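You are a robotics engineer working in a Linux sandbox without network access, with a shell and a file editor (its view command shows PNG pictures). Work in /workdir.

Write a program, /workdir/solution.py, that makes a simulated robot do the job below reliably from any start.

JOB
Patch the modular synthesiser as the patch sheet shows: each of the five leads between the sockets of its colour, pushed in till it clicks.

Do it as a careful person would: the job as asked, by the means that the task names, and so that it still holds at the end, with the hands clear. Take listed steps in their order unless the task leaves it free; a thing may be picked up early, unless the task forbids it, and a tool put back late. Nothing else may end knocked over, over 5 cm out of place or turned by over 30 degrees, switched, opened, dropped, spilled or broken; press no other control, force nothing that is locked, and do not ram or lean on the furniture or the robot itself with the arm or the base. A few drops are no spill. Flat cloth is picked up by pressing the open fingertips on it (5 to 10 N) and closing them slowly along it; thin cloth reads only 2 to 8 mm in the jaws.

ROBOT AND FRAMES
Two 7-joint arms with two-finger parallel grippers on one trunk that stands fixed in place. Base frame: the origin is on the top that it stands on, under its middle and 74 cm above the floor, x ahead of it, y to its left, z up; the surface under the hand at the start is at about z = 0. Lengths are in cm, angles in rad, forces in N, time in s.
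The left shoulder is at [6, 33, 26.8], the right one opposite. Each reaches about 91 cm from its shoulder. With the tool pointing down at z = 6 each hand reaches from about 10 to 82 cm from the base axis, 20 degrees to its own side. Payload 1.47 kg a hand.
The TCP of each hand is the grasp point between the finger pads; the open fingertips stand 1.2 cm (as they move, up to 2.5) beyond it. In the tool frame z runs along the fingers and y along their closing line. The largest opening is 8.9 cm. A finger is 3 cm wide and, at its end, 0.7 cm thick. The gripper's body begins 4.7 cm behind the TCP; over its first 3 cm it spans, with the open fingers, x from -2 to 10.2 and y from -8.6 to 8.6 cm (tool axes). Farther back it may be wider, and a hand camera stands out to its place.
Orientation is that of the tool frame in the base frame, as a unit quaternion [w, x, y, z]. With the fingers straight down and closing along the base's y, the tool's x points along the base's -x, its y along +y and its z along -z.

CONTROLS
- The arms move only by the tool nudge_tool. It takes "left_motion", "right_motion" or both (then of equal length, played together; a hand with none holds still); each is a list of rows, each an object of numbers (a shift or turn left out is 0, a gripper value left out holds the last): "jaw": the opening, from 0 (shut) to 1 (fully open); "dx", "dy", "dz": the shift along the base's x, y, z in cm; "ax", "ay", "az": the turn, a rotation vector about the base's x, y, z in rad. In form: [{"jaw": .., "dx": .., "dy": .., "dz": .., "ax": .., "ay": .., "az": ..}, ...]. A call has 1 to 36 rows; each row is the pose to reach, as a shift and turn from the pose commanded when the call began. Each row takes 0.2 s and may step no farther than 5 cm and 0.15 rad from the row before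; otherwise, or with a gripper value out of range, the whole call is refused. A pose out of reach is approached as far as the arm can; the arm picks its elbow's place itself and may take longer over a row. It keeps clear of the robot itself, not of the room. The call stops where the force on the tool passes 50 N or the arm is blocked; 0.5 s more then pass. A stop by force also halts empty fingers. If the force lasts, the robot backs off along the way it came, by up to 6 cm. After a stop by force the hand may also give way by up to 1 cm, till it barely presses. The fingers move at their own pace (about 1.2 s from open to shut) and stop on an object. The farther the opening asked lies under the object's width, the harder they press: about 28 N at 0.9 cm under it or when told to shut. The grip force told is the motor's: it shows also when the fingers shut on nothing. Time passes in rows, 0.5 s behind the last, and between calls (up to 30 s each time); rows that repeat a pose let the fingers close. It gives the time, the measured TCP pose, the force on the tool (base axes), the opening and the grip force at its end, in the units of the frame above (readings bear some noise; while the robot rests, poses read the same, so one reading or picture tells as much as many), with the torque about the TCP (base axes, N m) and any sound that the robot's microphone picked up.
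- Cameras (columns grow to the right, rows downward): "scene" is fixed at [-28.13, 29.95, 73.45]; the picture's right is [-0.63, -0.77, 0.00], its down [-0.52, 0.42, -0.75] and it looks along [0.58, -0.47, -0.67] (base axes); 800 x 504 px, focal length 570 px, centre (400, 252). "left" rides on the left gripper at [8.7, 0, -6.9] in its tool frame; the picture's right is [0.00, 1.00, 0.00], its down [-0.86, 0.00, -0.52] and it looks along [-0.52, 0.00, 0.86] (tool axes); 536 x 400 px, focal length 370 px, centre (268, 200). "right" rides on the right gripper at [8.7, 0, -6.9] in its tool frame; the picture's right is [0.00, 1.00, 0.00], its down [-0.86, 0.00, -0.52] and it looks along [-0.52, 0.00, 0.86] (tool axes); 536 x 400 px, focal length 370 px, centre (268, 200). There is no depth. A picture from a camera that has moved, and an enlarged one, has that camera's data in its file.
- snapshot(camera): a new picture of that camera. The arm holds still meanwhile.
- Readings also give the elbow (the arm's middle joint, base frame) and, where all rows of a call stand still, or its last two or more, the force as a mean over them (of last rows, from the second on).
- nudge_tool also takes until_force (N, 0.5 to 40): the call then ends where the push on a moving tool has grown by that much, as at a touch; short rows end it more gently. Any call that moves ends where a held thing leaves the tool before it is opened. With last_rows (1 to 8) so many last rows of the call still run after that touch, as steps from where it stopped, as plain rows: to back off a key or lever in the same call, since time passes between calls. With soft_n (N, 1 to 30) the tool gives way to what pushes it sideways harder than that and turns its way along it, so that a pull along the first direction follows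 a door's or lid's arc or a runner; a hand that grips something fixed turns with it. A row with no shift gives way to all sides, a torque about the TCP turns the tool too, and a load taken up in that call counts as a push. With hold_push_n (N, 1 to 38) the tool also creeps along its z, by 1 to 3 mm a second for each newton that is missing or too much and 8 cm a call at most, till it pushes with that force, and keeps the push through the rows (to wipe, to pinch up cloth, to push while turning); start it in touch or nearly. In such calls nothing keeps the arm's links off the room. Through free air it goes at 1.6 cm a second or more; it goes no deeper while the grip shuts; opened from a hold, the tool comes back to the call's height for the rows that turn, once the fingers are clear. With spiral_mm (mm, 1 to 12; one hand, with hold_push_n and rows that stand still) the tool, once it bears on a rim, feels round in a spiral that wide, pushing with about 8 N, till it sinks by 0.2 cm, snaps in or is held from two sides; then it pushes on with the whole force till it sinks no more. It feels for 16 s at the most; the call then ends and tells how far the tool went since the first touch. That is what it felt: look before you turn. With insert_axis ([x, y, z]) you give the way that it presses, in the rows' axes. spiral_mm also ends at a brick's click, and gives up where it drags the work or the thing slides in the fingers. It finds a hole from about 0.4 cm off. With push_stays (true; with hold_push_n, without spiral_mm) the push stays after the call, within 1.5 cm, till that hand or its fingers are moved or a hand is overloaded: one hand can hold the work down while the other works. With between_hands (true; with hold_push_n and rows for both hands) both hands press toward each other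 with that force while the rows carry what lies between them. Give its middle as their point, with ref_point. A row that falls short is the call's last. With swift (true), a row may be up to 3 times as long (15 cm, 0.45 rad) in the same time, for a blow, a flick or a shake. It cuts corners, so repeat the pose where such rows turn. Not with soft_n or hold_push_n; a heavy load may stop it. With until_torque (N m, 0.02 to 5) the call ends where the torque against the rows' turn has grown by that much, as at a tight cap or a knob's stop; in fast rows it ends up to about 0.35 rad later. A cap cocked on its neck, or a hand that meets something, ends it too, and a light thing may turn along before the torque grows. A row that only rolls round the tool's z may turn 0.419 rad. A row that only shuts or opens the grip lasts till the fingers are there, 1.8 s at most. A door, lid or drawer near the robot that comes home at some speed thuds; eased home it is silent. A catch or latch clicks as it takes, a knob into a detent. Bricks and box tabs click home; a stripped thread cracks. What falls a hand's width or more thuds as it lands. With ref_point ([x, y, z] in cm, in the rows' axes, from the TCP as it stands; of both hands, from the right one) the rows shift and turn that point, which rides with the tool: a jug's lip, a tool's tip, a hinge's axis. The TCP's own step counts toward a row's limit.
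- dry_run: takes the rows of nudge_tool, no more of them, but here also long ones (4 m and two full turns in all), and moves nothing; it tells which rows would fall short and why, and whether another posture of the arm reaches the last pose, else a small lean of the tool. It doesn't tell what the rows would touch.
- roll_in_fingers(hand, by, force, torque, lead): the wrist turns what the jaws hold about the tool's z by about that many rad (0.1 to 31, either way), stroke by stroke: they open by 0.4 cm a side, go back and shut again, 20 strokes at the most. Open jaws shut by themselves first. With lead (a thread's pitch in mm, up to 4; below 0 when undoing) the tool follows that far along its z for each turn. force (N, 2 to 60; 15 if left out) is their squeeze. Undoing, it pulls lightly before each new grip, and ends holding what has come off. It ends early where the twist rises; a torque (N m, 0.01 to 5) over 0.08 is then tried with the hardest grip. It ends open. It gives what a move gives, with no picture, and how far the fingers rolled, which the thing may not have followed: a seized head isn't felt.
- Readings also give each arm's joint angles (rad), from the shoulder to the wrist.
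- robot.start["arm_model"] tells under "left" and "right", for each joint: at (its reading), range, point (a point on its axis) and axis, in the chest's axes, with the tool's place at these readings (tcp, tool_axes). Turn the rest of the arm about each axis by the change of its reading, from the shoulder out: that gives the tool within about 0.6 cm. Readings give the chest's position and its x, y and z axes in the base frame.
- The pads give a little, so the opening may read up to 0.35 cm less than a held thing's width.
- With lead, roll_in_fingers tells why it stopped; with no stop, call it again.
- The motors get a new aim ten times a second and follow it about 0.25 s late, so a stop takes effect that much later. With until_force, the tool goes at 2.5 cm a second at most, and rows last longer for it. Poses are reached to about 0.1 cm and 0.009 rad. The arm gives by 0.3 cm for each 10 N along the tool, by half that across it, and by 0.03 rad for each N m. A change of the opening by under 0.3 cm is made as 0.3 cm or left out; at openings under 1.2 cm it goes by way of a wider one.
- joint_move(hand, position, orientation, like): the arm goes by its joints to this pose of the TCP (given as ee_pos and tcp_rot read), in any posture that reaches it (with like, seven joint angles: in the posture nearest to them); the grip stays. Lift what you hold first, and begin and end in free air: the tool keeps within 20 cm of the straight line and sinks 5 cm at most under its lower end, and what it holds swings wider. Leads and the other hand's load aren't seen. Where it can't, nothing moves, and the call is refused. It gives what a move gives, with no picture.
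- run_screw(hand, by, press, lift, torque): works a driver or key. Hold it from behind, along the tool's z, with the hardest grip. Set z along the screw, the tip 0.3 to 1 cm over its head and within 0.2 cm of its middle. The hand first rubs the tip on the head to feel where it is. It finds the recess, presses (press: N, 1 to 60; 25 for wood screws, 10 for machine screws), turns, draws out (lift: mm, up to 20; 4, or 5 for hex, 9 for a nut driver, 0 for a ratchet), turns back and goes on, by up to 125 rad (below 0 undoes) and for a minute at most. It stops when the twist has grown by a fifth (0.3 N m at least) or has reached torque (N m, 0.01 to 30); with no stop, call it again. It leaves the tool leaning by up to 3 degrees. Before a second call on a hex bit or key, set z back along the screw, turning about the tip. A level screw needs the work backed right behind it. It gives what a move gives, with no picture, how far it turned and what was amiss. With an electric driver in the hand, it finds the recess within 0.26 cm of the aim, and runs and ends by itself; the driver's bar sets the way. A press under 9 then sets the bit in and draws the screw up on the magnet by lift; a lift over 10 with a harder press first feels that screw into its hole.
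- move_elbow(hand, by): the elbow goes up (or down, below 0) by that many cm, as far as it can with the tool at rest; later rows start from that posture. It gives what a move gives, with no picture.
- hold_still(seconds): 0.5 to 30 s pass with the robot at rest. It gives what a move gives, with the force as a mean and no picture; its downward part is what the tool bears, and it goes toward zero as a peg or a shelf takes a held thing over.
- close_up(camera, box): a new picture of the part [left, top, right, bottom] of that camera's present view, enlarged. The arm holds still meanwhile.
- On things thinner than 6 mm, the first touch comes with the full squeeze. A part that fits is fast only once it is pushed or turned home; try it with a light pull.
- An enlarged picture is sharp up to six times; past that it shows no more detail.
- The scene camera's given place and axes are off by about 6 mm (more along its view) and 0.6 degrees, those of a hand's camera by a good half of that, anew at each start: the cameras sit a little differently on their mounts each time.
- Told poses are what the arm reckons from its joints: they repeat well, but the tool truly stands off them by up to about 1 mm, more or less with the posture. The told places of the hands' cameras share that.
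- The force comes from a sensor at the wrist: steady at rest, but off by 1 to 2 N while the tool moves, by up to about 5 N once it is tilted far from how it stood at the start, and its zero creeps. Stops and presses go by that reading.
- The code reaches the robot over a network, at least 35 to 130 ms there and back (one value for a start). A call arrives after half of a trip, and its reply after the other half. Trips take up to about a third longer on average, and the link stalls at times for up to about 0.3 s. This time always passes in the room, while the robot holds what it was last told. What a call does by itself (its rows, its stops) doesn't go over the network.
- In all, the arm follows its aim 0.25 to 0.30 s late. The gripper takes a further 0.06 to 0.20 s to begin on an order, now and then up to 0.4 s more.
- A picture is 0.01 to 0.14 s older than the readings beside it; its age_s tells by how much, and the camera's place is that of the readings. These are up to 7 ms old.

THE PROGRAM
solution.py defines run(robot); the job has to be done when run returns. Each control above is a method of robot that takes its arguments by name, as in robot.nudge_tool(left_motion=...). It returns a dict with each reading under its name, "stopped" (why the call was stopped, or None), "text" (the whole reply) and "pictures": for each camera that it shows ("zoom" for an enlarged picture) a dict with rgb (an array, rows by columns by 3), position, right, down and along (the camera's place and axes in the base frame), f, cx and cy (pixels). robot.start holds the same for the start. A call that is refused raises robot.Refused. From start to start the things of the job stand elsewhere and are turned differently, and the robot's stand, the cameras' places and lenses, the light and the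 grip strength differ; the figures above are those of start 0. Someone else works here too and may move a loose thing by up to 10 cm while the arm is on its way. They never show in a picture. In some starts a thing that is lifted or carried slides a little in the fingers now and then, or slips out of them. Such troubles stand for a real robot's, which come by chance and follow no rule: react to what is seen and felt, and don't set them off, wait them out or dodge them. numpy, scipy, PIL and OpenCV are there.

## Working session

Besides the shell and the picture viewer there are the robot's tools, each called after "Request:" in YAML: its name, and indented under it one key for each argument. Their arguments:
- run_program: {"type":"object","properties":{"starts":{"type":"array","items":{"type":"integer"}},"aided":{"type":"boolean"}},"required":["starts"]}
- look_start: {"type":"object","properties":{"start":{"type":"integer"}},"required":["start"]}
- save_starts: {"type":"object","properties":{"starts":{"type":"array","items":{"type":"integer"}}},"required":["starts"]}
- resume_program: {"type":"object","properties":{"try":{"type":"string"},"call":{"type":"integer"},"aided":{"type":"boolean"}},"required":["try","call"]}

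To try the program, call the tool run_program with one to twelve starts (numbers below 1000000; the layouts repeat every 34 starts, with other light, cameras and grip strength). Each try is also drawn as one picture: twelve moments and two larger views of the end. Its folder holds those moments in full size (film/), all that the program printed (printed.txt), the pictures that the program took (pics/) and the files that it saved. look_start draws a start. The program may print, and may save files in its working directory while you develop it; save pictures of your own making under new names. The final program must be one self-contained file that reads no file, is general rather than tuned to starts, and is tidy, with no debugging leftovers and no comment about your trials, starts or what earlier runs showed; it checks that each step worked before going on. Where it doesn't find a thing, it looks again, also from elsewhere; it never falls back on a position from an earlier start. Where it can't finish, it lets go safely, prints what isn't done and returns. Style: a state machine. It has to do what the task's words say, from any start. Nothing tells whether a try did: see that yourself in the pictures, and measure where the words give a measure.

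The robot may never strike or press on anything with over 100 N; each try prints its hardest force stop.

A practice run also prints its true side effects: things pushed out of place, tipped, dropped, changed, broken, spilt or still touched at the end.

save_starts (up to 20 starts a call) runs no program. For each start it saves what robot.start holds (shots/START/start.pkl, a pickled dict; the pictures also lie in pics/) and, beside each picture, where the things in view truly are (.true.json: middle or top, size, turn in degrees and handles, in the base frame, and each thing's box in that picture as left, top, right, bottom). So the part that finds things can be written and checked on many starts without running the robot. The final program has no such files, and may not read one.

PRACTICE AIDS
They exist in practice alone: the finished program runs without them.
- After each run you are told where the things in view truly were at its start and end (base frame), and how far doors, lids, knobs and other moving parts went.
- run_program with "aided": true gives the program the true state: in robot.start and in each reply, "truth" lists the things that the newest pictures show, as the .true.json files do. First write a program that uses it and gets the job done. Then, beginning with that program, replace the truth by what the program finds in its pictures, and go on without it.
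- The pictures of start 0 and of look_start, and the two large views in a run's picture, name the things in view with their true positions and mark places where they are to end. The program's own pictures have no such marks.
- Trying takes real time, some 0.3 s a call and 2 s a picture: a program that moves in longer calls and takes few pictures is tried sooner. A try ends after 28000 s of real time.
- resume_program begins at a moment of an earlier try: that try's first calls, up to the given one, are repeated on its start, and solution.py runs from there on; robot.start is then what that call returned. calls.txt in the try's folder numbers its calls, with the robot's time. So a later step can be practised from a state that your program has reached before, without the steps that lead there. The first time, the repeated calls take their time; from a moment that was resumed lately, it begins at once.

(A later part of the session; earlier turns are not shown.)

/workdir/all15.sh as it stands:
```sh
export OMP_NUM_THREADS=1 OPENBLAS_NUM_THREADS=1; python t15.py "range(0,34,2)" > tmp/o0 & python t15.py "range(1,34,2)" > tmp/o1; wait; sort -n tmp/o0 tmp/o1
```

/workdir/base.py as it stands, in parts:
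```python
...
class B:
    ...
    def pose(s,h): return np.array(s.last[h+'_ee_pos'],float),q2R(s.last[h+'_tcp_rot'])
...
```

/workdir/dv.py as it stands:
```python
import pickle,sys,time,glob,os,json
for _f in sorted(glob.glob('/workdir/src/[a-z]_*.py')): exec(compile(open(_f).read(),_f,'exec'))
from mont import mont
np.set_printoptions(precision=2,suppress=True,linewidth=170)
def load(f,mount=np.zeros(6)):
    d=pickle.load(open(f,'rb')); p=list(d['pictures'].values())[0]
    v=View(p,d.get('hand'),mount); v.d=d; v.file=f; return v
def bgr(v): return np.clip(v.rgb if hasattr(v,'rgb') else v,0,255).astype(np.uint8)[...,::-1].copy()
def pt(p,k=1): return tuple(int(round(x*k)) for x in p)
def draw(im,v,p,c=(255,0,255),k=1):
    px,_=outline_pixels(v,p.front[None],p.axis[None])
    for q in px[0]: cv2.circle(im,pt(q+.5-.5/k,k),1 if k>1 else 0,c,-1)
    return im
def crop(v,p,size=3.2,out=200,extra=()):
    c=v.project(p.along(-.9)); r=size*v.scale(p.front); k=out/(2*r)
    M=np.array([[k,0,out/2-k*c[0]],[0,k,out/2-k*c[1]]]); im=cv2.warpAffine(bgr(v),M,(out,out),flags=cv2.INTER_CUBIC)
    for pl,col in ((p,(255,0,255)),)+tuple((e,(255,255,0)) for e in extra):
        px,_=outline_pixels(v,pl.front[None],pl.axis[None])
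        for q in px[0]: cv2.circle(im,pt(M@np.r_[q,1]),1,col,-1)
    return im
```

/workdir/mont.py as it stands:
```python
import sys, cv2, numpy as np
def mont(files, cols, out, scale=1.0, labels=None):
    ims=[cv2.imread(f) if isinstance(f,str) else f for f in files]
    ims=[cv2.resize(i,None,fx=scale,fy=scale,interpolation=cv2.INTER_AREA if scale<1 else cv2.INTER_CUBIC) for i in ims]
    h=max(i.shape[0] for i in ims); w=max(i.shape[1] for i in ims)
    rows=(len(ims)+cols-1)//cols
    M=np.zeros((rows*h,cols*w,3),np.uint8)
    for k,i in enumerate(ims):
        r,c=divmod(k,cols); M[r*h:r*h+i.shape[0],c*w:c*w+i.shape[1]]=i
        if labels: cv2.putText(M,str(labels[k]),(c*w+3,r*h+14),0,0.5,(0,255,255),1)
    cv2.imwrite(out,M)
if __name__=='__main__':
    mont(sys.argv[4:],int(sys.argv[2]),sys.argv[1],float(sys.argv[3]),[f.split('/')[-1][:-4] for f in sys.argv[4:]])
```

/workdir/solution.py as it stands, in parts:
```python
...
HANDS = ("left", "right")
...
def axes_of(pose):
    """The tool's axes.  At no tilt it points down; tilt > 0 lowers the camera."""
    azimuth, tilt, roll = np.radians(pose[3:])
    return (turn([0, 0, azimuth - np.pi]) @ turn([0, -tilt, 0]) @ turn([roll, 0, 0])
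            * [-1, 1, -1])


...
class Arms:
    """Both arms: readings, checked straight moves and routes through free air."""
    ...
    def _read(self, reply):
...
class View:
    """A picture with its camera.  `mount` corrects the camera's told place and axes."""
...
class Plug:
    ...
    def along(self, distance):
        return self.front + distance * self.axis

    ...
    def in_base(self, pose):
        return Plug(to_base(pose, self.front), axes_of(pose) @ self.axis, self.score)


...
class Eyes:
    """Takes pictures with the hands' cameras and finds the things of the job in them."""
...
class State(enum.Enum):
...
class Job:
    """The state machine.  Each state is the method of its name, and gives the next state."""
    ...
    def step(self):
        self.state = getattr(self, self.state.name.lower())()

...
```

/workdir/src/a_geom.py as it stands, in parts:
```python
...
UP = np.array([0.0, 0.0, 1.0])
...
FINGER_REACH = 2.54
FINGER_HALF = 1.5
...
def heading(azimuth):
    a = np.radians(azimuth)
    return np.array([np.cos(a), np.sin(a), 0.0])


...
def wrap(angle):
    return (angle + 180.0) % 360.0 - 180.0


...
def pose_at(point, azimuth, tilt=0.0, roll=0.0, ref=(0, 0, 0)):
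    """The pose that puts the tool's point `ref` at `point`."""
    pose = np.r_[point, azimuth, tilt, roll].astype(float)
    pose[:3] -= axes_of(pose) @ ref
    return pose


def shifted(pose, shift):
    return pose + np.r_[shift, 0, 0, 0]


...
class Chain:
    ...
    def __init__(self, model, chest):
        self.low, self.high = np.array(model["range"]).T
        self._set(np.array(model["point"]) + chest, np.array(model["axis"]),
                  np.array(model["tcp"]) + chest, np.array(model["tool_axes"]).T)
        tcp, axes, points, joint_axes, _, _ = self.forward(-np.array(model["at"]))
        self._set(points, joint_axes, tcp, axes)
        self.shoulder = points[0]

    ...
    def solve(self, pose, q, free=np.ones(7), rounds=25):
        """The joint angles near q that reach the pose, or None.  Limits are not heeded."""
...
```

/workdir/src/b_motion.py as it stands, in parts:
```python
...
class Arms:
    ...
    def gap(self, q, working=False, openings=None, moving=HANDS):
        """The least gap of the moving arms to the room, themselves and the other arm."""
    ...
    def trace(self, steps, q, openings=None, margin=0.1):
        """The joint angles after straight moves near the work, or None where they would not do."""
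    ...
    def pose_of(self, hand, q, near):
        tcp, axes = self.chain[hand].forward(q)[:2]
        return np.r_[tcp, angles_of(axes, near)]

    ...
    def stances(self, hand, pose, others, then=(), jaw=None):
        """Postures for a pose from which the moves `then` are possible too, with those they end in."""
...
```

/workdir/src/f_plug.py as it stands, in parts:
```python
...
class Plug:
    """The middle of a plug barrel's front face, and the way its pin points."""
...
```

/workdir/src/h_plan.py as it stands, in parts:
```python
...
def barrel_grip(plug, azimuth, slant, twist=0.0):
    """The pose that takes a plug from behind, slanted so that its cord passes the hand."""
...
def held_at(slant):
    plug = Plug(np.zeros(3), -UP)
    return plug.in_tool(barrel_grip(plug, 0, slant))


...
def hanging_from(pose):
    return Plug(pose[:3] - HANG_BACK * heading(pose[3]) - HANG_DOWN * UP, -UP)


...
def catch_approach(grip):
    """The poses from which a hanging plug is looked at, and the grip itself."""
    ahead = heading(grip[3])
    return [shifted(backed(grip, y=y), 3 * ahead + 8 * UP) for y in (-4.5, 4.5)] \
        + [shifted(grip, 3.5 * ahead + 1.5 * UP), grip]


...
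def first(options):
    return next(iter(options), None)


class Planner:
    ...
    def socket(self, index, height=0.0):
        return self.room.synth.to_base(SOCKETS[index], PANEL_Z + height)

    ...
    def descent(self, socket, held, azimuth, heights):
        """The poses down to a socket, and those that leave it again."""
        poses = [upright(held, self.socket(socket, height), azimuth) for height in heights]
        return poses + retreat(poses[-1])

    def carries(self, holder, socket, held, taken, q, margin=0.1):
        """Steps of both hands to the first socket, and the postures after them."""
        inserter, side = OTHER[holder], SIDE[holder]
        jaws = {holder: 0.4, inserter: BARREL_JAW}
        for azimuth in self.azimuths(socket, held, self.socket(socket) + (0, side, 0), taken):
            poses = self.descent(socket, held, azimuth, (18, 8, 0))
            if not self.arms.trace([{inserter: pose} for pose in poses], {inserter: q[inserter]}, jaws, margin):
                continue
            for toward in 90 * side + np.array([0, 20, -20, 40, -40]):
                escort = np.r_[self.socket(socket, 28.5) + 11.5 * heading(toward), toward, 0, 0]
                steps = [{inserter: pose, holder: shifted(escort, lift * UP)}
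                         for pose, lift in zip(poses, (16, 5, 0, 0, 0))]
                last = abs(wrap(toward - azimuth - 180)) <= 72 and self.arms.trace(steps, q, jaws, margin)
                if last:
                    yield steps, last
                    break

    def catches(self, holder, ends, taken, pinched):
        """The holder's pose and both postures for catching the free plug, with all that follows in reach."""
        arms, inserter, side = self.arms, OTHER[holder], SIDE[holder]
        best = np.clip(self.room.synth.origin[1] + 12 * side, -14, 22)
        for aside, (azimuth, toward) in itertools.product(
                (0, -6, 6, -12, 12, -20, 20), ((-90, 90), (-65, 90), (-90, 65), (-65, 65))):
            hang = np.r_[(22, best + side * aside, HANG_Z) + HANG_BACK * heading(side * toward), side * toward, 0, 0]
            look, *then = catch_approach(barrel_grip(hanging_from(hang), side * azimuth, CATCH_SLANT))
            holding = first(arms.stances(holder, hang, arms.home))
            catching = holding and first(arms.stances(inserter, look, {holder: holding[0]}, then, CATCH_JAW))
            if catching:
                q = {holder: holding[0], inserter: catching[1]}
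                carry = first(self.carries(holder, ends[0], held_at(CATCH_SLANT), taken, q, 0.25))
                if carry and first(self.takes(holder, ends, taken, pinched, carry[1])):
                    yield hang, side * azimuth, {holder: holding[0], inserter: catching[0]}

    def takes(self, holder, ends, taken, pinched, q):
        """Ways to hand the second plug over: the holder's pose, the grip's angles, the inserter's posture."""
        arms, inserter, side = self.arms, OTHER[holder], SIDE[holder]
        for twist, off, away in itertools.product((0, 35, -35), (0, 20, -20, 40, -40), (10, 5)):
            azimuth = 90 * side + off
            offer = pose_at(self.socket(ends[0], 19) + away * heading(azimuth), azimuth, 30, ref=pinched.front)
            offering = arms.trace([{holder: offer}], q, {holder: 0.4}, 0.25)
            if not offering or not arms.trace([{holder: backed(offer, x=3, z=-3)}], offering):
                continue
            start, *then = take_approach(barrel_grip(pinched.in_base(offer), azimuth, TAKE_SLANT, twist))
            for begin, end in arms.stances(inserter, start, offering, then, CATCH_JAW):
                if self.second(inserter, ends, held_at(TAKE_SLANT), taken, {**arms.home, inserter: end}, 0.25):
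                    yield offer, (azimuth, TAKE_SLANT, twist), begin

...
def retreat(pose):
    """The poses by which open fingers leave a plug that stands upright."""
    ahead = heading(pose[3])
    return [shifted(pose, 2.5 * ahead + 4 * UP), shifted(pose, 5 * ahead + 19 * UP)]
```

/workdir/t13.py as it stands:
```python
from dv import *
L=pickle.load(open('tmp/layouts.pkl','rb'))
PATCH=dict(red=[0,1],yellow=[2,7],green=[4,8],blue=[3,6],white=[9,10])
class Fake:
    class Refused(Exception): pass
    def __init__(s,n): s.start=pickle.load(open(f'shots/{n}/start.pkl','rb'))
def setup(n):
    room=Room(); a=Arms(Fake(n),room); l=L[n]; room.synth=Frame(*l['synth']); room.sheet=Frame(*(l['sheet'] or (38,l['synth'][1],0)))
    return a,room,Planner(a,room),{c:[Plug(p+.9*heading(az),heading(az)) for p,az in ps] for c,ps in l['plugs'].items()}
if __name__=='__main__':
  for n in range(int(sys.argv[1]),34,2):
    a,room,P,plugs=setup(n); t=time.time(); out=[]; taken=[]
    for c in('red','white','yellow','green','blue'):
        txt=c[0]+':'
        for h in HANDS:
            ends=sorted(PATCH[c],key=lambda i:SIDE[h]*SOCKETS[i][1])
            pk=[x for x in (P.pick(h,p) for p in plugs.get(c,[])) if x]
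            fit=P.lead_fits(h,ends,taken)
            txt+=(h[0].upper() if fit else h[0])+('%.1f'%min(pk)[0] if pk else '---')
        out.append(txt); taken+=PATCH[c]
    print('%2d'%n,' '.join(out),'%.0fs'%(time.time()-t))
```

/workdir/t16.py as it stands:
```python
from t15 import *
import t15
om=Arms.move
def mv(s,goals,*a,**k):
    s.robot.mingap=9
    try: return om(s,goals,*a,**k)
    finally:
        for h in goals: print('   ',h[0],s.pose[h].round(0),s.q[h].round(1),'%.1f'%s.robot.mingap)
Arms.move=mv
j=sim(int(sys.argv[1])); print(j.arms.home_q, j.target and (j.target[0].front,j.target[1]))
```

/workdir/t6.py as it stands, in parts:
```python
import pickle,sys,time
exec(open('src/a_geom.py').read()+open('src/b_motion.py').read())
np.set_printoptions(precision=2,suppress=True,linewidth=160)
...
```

```bash
cd /workdir && python - <<'EOF'
s=open('src/h_plan.py').read()
s=s.replace("shifted(pose, 5 * ahead + 19 * UP)","shifted(pose, 2.5 * ahead + 18 * UP)")
open('src/h_plan.py','w').write(s)
s=open('src/a_geom.py').read()
s=s.replace('''        self.low, self.high = np.array(model["range"]).T
''','''        self.low, self.high = np.array(model["range"]).T
        self.low[3] = 0.55  # the elbow stays bent
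''')
open('src/a_geom.py','w').write(s)
EOF
sed -i 's/j.arms.home_q, //' t16.py
cat > t14.py <<'EOF'
from t13 import *
for n in (0,7,24,33):
    a,room,P,plugs=setup(n); taken=[0,1]; h='left'; o='right'; ends=[10,9]
    pinched = Plug((-FINGER_HALF - 0.15, 0, FINGER_REACH - 0.5), (1, 0, 0))
    hang=np.array([22,0+11.4,52,90,0,0]); look,*then=catch_approach(barrel_grip(hanging_from(hang),-90,22))
    H=first(a.stances(h,hang,a.home)); C=first(a.stances(o,look,{h:H[0]},then,3.4)); q={h:H[0],o:C[1]}
    for st,last in P.carries(h,10,held_at(22),taken,q,.25):
        print(n,st[2][o].round(),st[2][h].round(),last[o],len(list(P.takes(h,ends,taken,pinched,last))),len(list(P.takes(h,ends,taken,pinched,{h:last[h]}))))
EOF
OMP_NUM_THREADS=1 python t14.py
```

```text
(no output)
```

```bash
cd /workdir && cat > t14.py <<'EOF'
from t13 import *
for n in (0,24):
    a,room,P,plugs=setup(n); taken=[0,1]; h='left'; o='right'; ends=[10,9]
    hang=np.array([22,0+11.4,52,90,0,0]); look,*then=catch_approach(barrel_grip(hanging_from(hang),-90,22))
    H=first(a.stances(h,hang,a.home)); C=first(a.stances(o,look,{h:H[0]},then,3.4)); q={o:C[1]}
    for az in (-50,-20):
        qq=q
        for p in [barrel_grip(hanging_from(hang),-90,22)]+P.descent(10,held_at(22),az,(18,8,0)):
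            c=a.chain[o]; st=a.pose_of(o,qq[o],p[3]); x=qq[o]
            for s in np.linspace(0,1,9)[1:]:
                x=c.solve(st+(p-st)*s,x)
                if s in(.5,.75,1): print(n,az,(st+(p-st)*s).round()[:5],x,'%.1f'%a.gap({o:x},True,{o:2.6}))
            qq={o:x}
            if p[2]<9: break
    break
EOF
OMP_NUM_THREADS=1 python t14.py
```

```text
0 -50 [ 22.  -1.  25. -90.  22.] [ 0.86 -0.66  0.13  2.66  0.39  0.85  2.33] 16.1
0 -50 [ 22.  -1.  25. -90.  22.] [ 0.86 -0.66  0.13  2.66  0.39  0.85  2.33] 16.1
0 -50 [ 22.  -1.  25. -90.  22.] [ 0.86 -0.66  0.13  2.66  0.39  0.85  2.33] 16.1
0 -50 [ 22. -15.  25. -70.  22.] [ 0.79 -1.02 -0.24  2.77  0.17  1.27  1.83] 11.1
0 -50 [ 22. -23.  26. -60.  22.] [ 0.73 -1.11 -0.43  2.73  0.    1.48  1.58] 6.3
0 -50 [ 22. -30.  26. -50.  22.] [ 0.71 -1.15 -0.59  2.64 -0.16  1.67  1.33] 4.7
0 -50 [ 22. -30.  21. -50.  22.] [ 0.67 -1.16 -0.67  2.78 -0.24  1.56  1.29] 3.8
0 -50 [ 22. -30.  18. -50.  22.] [ 0.65 -1.16 -0.72  2.84 -0.28  1.5   1.27] 4.1
0 -50 [ 22. -30.  16. -50.  22.] [ 0.63 -1.13 -0.77  2.89 -0.33  1.43  1.25] 4.8
0 -50 [ 22. -30.  12. -50.  22.] [ 0.62 -1.07 -0.87  2.97 -0.42  1.29  1.22] 5.1
0 -50 [ 22. -30.  10. -50.  22.] [ 0.62 -1.01 -0.93  3.   -0.47  1.21  1.2 ] 3.0
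0 -50 [ 22. -30.   8. -50.  22.] [ 0.63 -0.94 -1.    3.03 -0.51  1.12  1.18] 1.0
0 -20 [ 22.  -1.  25. -90.  22.] [ 0.86 -0.66  0.13  2.66  0.39  0.85  2.33] 16.1
0 -20 [ 22.  -1.  25. -90.  22.] [ 0.86 -0.66  0.13  2.66  0.39  0.85  2.33] 16.1
0 -20 [ 22.  -1.  25. -90.  22.] [ 0.86 -0.66  0.13  2.66  0.39  0.85  2.33] 16.1
0 -20 [ 22. -15.  25. -55.  22.] [ 0.87 -0.91 -0.31  2.7   0.15  1.31  1.6 ] 11.0
0 -20 [ 23. -22.  26. -38.  22.] [ 0.87 -0.97 -0.48  2.64 -0.03  1.54  1.26] 7.2
0 -20 [ 23. -30.  26. -20.  22.] [ 0.9  -1.02 -0.62  2.56 -0.21  1.74  0.94] 5.7
0 -20 [ 23. -30.  21. -20.  22.] [ 0.87 -1.02 -0.69  2.69 -0.28  1.62  0.92] 6.1
0 -20 [ 23. -30.  18. -20.  22.] [ 0.86 -1.01 -0.74  2.75 -0.32  1.55  0.9 ] 6.3
0 -20 [ 23. -30.  16. -20.  22.] [ 0.86 -0.99 -0.79  2.8  -0.36  1.47  0.89] 6.9
0 -20 [ 23. -30.  12. -20.  22.] [ 0.86 -0.92 -0.88  2.88 -0.43  1.33  0.86] 5.0
0 -20 [ 23. -30.  10. -20.  22.] [ 0.87 -0.87 -0.94  2.91 -0.47  1.25  0.85] 3.0
0 -20 [ 23. -30.   8. -20.  22.] [ 0.89 -0.8  -1.    2.93 -0.51  1.16  0.84] 1.0
```

```bash
cd /workdir && python - <<'EOF'
s=open('src/h_plan.py').read()
s=s.replace('''            for toward in 90 * side + np.array([0, 20, -20, 40, -40]):
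                escort = np.r_[self.socket(socket, 28.5) + 11.5 * heading(toward), toward, 0, 0]
''','''            for tilt, toward in itertools.product((0, 25), 90 * side + np.array([0, 20, -20, 40, -40])):
                escort = np.r_[self.socket(socket, 28.5 - tilt / 6) + 11.5 * heading(toward), toward, tilt, 0]
''')
s=s.replace("zip(poses, (16, 5, 0, 0, 0))","zip(poses, (14, 4, 0, 0, 0))")
s=s.replace('''        best = np.clip(self.room.synth.origin[1] + 12 * side, -14, 22)
''','''        best = np.clip(self.room.synth.origin[1] + 12 * side, -14, 22)
        escort = np.r_[self.socket(ends[0], 25) + (0, 11.5 * side, 0), 90 * side, 25, 0]
        if not any(first(self.takes(holder, ends, taken, pinched, {holder: q}))
                   for q, _ in arms.stances(holder, escort, {})):
            return
''')
s=s.replace('''        for twist, off, away in itertools.product((0, 35, -35), (0, 20, -20, 40, -40), (10, 5)):
            azimuth = 90 * side + off
            offer = pose_at(self.socket(ends[0], 19) + away * heading(azimuth), azimuth, 30, ref=pinched.front)
''','''        for twist, (away, ahead), off in itertools.product((0, 35, -35), ((10, 0), (5, 0), (10, 6)),
                                                           (0, 20, -20, 40, -40)):
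            azimuth = 90 * side + off
            place = self.socket(ends[0], 19) + away * heading(azimuth) + (ahead, 0, 0)
            offer = pose_at(place, azimuth, 30, ref=pinched.front)
''')
s=s.replace("for pose, lift in zip(poses, (14, 4, 0, 0, 0))]\n                last = abs(wrap(toward - azimuth - 180)) <= 72 and self.arms.trace(steps, q, jaws, margin)","for pose, lift in zip(poses, (14, 4, 0, 0, 0))]\n                last = abs(wrap(toward - azimuth - 180)) <= 72 and self.arms.trace(steps, q, jaws, margin)")
open('src/h_plan.py','w').write(s)
EOF
time bash all15.sh | cut -c1-170 | awk '/!!/ || $NF>12 || /gap -/'
```

```text
 7  rR *wL0/-25 wL yL *gR !! CLEAR there is no place to lay the plug down @146 | 341s 195c gap 0.3 cpu 16
16  rL *wL0/-25 wL yR gR bR-9/0 | 512s 299c gap -0.0 cpu 5
19  rR wL *yL0/-25 yL *gR0/-38 gL bL !! INSERT_SECOND the right hand fell short @271 | 525s 305c gap 0.3 cpu 6
24  rR *wR wL *yR yL *gR0/25 !! CLEAR there is no place to lay the plug down @146 | 378s 219c gap 0.4 cpu 15
real	1m53.318s
user	3m40.877s
sys	0m0.224s
```

```bash
cd /workdir && cat > dev.py <<'EOF'

# ---- development wrapper
import pickle,time,traceback,os,re
np.set_printoptions(precision=2,suppress=True,linewidth=170)
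RESUME=None
SCENES=True
STOP_AFTER=None
_D=dict(n=0,t=0,truth=[],job=None,pic=0)
def say(*a): print(*a,file=_D['log'],flush=True)
_call=Arms.call
def call(s,control,**k):
    _D['n']+=1
    try: r=_call(s,control,**k)
    except Trouble as e: say('   #%d'%_D['n'],e); raise
    _D['t']=r.get('time',_D['t'])
    if r.get('pictures') and 'truth' in r: _D['truth']=r['truth']
    heard=re.findall(r'heard: .*',r['text'])
    if r.get('stopped') or heard or 'hold_push_n' in k:
        h=[h for h in HANDS if h+'_motion' in k]
        say('   #%d'%_D['n'],(r.get('stopped') or '')[:110],heard,[(x,s.pose[x][:3].round(2).tolist(),s.force[x].tolist(),s.width[x]) for x in h])
    _D['last']=r
    return r
Arms.call=call
_look=Eyes.look
def look(s,hand,*a,**k):
    v=_look(s,hand,*a,**k); j=_D['job']; r=_D['last']
    pickle.dump(dict(pictures=r['pictures'],hand=hand,pose=dict(s.arms.pose),width=dict(s.arms.width),mount=s.mounts[hand],cast=s.casts[hand],truth=r.get('truth'),colour=j.colour,state=j.state.name,synth=s.room.synth and (*s.room.synth.origin[:2],s.room.synth.yaw)),open('v%03d_%s_%s.pkl'%(_D['n'],j.state.name.lower(),j.colour),'wb'))
    return v
Eyes.look=look
def versus(what,colour,p,pose=None):
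    if p is None: return say('  ',what,'none')
    T=[t for t in _D['truth'] if t['name']==colour+' mini plug']; q=p if pose is None else p.in_base(pose); txt=''
    if T:
        t=min(T,key=lambda t:np.linalg.norm(t['centre']-q.along(-.9))); e=q.along(-.9)-t['centre']
        txt='err %s tilt %.0f/%d'%(e if pose is None else e@axes_of(pose),np.degrees(np.arccos(-q.axis[2])),t['tilt'])
    say('   #%d %s %.2f'%(_D['n'],what,p.score),p.front,p.axis,txt)
def spy(name,tool=False):
    f=getattr(Eyes,name)
    def g(s,hand,colour,*a,**k):
        r=f(s,hand,colour,*a,**k); versus(name,colour,r[0],s.arms.pose[hand] if tool else None); return r
    setattr(Eyes,name,g)
spy('refine_lying'); spy('plug_in_air'); spy('held_plug',True)
def run(robot):
    _D['log']=open('log.txt','w'); t0=time.time()
    try:
        if RESUME:
            j,_D['n']=pickle.load(open(RESUME,'rb')); j.arms.robot=robot; j.arms._read(robot.start)
        else: j=Job(robot)
        _D['job']=j; steps=0
        while j.state is not State.FINISH and steps!=STOP_AFTER:
            j.arms.robot=None; pickle.dump((j,_D['n']),open('job%03d.pk'%_D['n'],'wb')); j.arms.robot=robot
            was=j.state; say('%s #%d t=%.0f real=%.0f'%(was.name,_D['n'],_D['t'],time.time()-t0),j.colour,j.holder,j.target[1] if was in(State.PICK,State.CLEAR) else '')
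            j.step(); steps+=1
            if was is State.SURVEY: say('  ',j.room.synth.origin,j.room.synth.yaw,j.piles,{c:[(p.front[:2].round().tolist(),*p.neighbours) for p in l] for c,l in j.lying.items()})
            if SCENES and was not in(State.CHOOSE,State.SURVEY): j.arms.call('snapshot',camera='scene')
        say('END',j.seated,_D['t'],time.time()-t0)
    except Exception: traceback.print_exc(file=_D['log']); print('EXC')
EOF
cat > mk.sh <<'EOF'
# usage: mk.sh [python line ...]  -> dev build
cat src/[a-z]_*.py dev.py > solution.py
for l in "$@"; do echo "$l" >> solution.py; done
python -c "import ast;ast.parse(open('solution.py').read())"
EOF
python - <<'EOF'
s=open('/workdir/dv.py').read()
s=s.replace("v=View(p,d.get('hand'),mount)","v=View(p,d.get('hand'),d.get('mount',mount),d.get('cast'))")
open('/workdir/dv.py','w').write(s)
EOF
bash mk.sh
```

```text
(no output)
```

Request:
run_program:
  starts: [21]
  aided: true

```text
start 21: the program ran to its end; ended at 0 s after 0 calls; force stops 0; side effects: none; picture: runs/016_start21/film.png
truly, at the start (base frame, cm): red mini lead middle [42.3, -34.2, 0.3]; red mini plug middle [33.0, -32.5, 0.6], turned -88.0 degrees; red mini plug middle [33.1, -36.7, 0.6], turned -88.0 degrees; yellow mini lead middle [40.1, 14.3, 0.3]; yellow mini plug middle [31.1, 17.4, 0.6], turned -96.0 degrees; yellow mini plug middle [30.7, 13.2, 0.6], turned -96.0 degrees; green mini lead middle [31.0, -39.7, 0.3]; green mini plug middle [22.3, -43.6, 0.6], turned -53.0 degrees; green mini plug middle [24.9, -46.9, 0.6], turned -53.0 degrees; blue mini lead middle [20.7, 21.8, 0.3]; blue mini plug middle [12.2, 26.1, 0.6], turned -104.0 degrees; blue mini plug middle [11.2, 22.0, 0.6], turned -104.0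 degrees; white mini lead middle [41.9, 30.9, 0.3]; white mini plug middle [34.0, 36.1, 0.6], turned -111.0 degrees; white mini plug middle [32.5, 32.2, 0.6], turned -111.0 degrees; patch sheet middle [44.0, -9.7, 14.7], turned -92.0 degrees
truly, at the end (base frame, cm): red mini lead middle [42.3, -34.2, 0.3]; red mini plug middle [33.0, -32.5, 0.6], turned -88.0 degrees; red mini plug middle [33.1, -36.7, 0.6], turned -88.0 degrees; yellow mini lead middle [40.1, 14.3, 0.3]; yellow mini plug middle [31.1, 17.4, 0.6], turned -96.0 degrees; yellow mini plug middle [30.7, 13.2, 0.6], turned -96.0 degrees; green mini lead middle [31.0, -39.7, 0.3]; green mini plug middle [22.3, -43.6, 0.6], turned -53.0 degrees; green mini plug middle [24.9, -46.9, 0.6], turned -53.0 degrees; blue mini lead middle [20.7, 21.8, 0.3]; blue mini plug middle [12.2, 26.1, 0.6], turned -104.0 degrees; blue mini plug middle [11.2, 22.0, 0.6], turned -104.0 degrees; white mini lead middle [41.9, 30.9, 0.3]; white mini plug middle [34.0, 36.1, 0.6], turned -111.0 degrees; white mini plug middle [32.5, 32.2, 0.6], turned -111.0 degrees; patch sheet middle [44.0, -9.7, 14.7], turned -92.0 degrees
EXC
```

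```bash
cd /workdir; cat runs/016*/log.txt | cut -c1-220
```

```text
(no output)
```

```bash
cd /workdir && ls runs/016*; cat runs/016*/log.txt runs/016*/printed.txt
```

```text
film
film.png
job000.pk
log.txt
pics
printed.txt
solution.py
EXC
```

```bash
cd /workdir && python - <<'EOF'
s=open('dev.py').read()
s=s.replace("RESUME=None\n","""import sys,types
_m=sys.modules['solmod']=types.ModuleType('solmod')
for _k,_v in list(globals().items()):
    if isinstance(_v,type) and _v.__module__==Job.__module__ and _k!='Job' or _k=='Job': setattr(_m,_k,_v)
for _k,_v in list(vars(_m).items()):
    if isinstance(_v,type): _v.__module__='solmod'
RESUME=None
""")
s=s.replace("except Exception: traceback.print_exc(file=_D['log']); print('EXC')","except Exception: say(traceback.format_exc()[-900:]); print('EXC')")
open('dev.py','w').write(s)
EOF
bash mk.sh; mkdir -p tmp/try && cd tmp/try && python - <<'EOF'
import pickle
g={'__name__':'x'}; exec(open('/workdir/solution.py').read(),g)
class R:
    start=pickle.load(open('/workdir/shots/0/start.pkl','rb'))
    class Refused(Exception): pass
g['run'](R()); print(open('log.txt').read()[-200:]); print(pickle.load(open('job000.pk','rb')))
EOF
```

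```text
EXC
tring>", line 1365, in survey
  File "<string>", line 449, in move
  File "<string>", line 1612, in call
  File "<string>", line 315, in call
AttributeError: 'R' object has no attribute 'nudge_tool'


(<solmod.Job object at 0x7fb7f2ef0550>, 0)
```

Request:
run_program:
  starts: [21]
  aided: true

```text
start 21: the program did not end by itself; ended at 17317 s after 18940 calls; force stops 0; side effects: none; picture: runs/017_start21/film.png
truly, at the start (base frame, cm): red mini lead middle [42.3, -34.2, 0.3]; red mini plug middle [33.0, -32.5, 0.6], turned -88.0 degrees; red mini plug middle [33.1, -36.7, 0.6], turned -88.0 degrees; yellow mini lead middle [40.1, 14.3, 0.3]; yellow mini plug middle [31.1, 17.4, 0.6], turned -96.0 degrees; yellow mini plug middle [30.7, 13.2, 0.6], turned -96.0 degrees; green mini lead middle [31.0, -39.7, 0.3]; green mini plug middle [22.3, -43.6, 0.6], turned -53.0 degrees; green mini plug middle [24.9, -46.9, 0.6], turned -53.0 degrees; blue mini lead middle [20.7, 21.8, 0.3]; blue mini plug middle [12.2, 26.1, 0.6], turned -104.0 degrees; blue mini plug middle [11.2, 22.0, 0.6], turned -104.0 degrees; white mini lead middle [41.9, 30.9, 0.3]; white mini plug middle [34.0, 36.1, 0.6], turned -111.0 degrees; white mini plug middle [32.5, 32.2, 0.6], turned -111.0 degrees; patch sheet middle [44.0, -9.7, 14.7], turned -92.0 degrees
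truly, at the end (base frame, cm): red mini lead middle [26.8, -0.1, 14.9]; red mini plug middle [26.9, -3.4, 5.8], turned 15.0 degrees; red mini plug middle [27.6, 1.5, 5.7], turned -159.0 degrees; yellow mini lead middle [40.1, 14.3, 0.3]; yellow mini plug middle [31.1, 17.4, 0.6], turned -96.0 degrees; yellow mini plug middle [30.7, 13.2, 0.6], turned -96.0 degrees; green mini lead middle [31.0, -39.7, 0.3]; green mini plug middle [22.3, -43.6, 0.6], turned -53.0 degrees; green mini plug middle [24.9, -46.9, 0.6], turned -53.0 degrees; blue mini lead middle [20.7, 21.8, 0.3]; blue mini plug middle [12.2, 26.1, 0.6], turned -104.0 degrees; blue mini plug middle [11.2, 22.0, 0.6], turned -104.0 degrees; white mini lead middle [41.9, 30.9, 0.3]; white mini plug middle [34.0, 36.1, 0.6], turned -111.0 degrees; white mini plug middle [32.5, 32.2, 0.6], turned -111.0 degrees; clock knob middle [31.5, 1.0, 5.5], turned to 110.0 degrees (shut 0.0, open 300.0)
truly, parts that move: noise knob turns from 0 (shut) to 300 (open) degrees: 0 at the start, 0 to 0 on the way, 0 at the end; envelope knob turns from 0 (shut) to 300 (open) degrees: 70 at the start, 70 to 70 on the way, 70 at the end; oscillator knob turns from 0 (shut) to 300 (open) degrees: 150 at the start, 150 to 150 on the way, 150 at the end; sequencer knob turns from 0 (shut) to 300 (open) degrees: 190 at the start, 190 to 190 on the way, 190 at the end; clock knob turns from 0 (shut) to 300 (open) degrees: 110 at the start, 110 to 110 on the way, 110 at the end
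```

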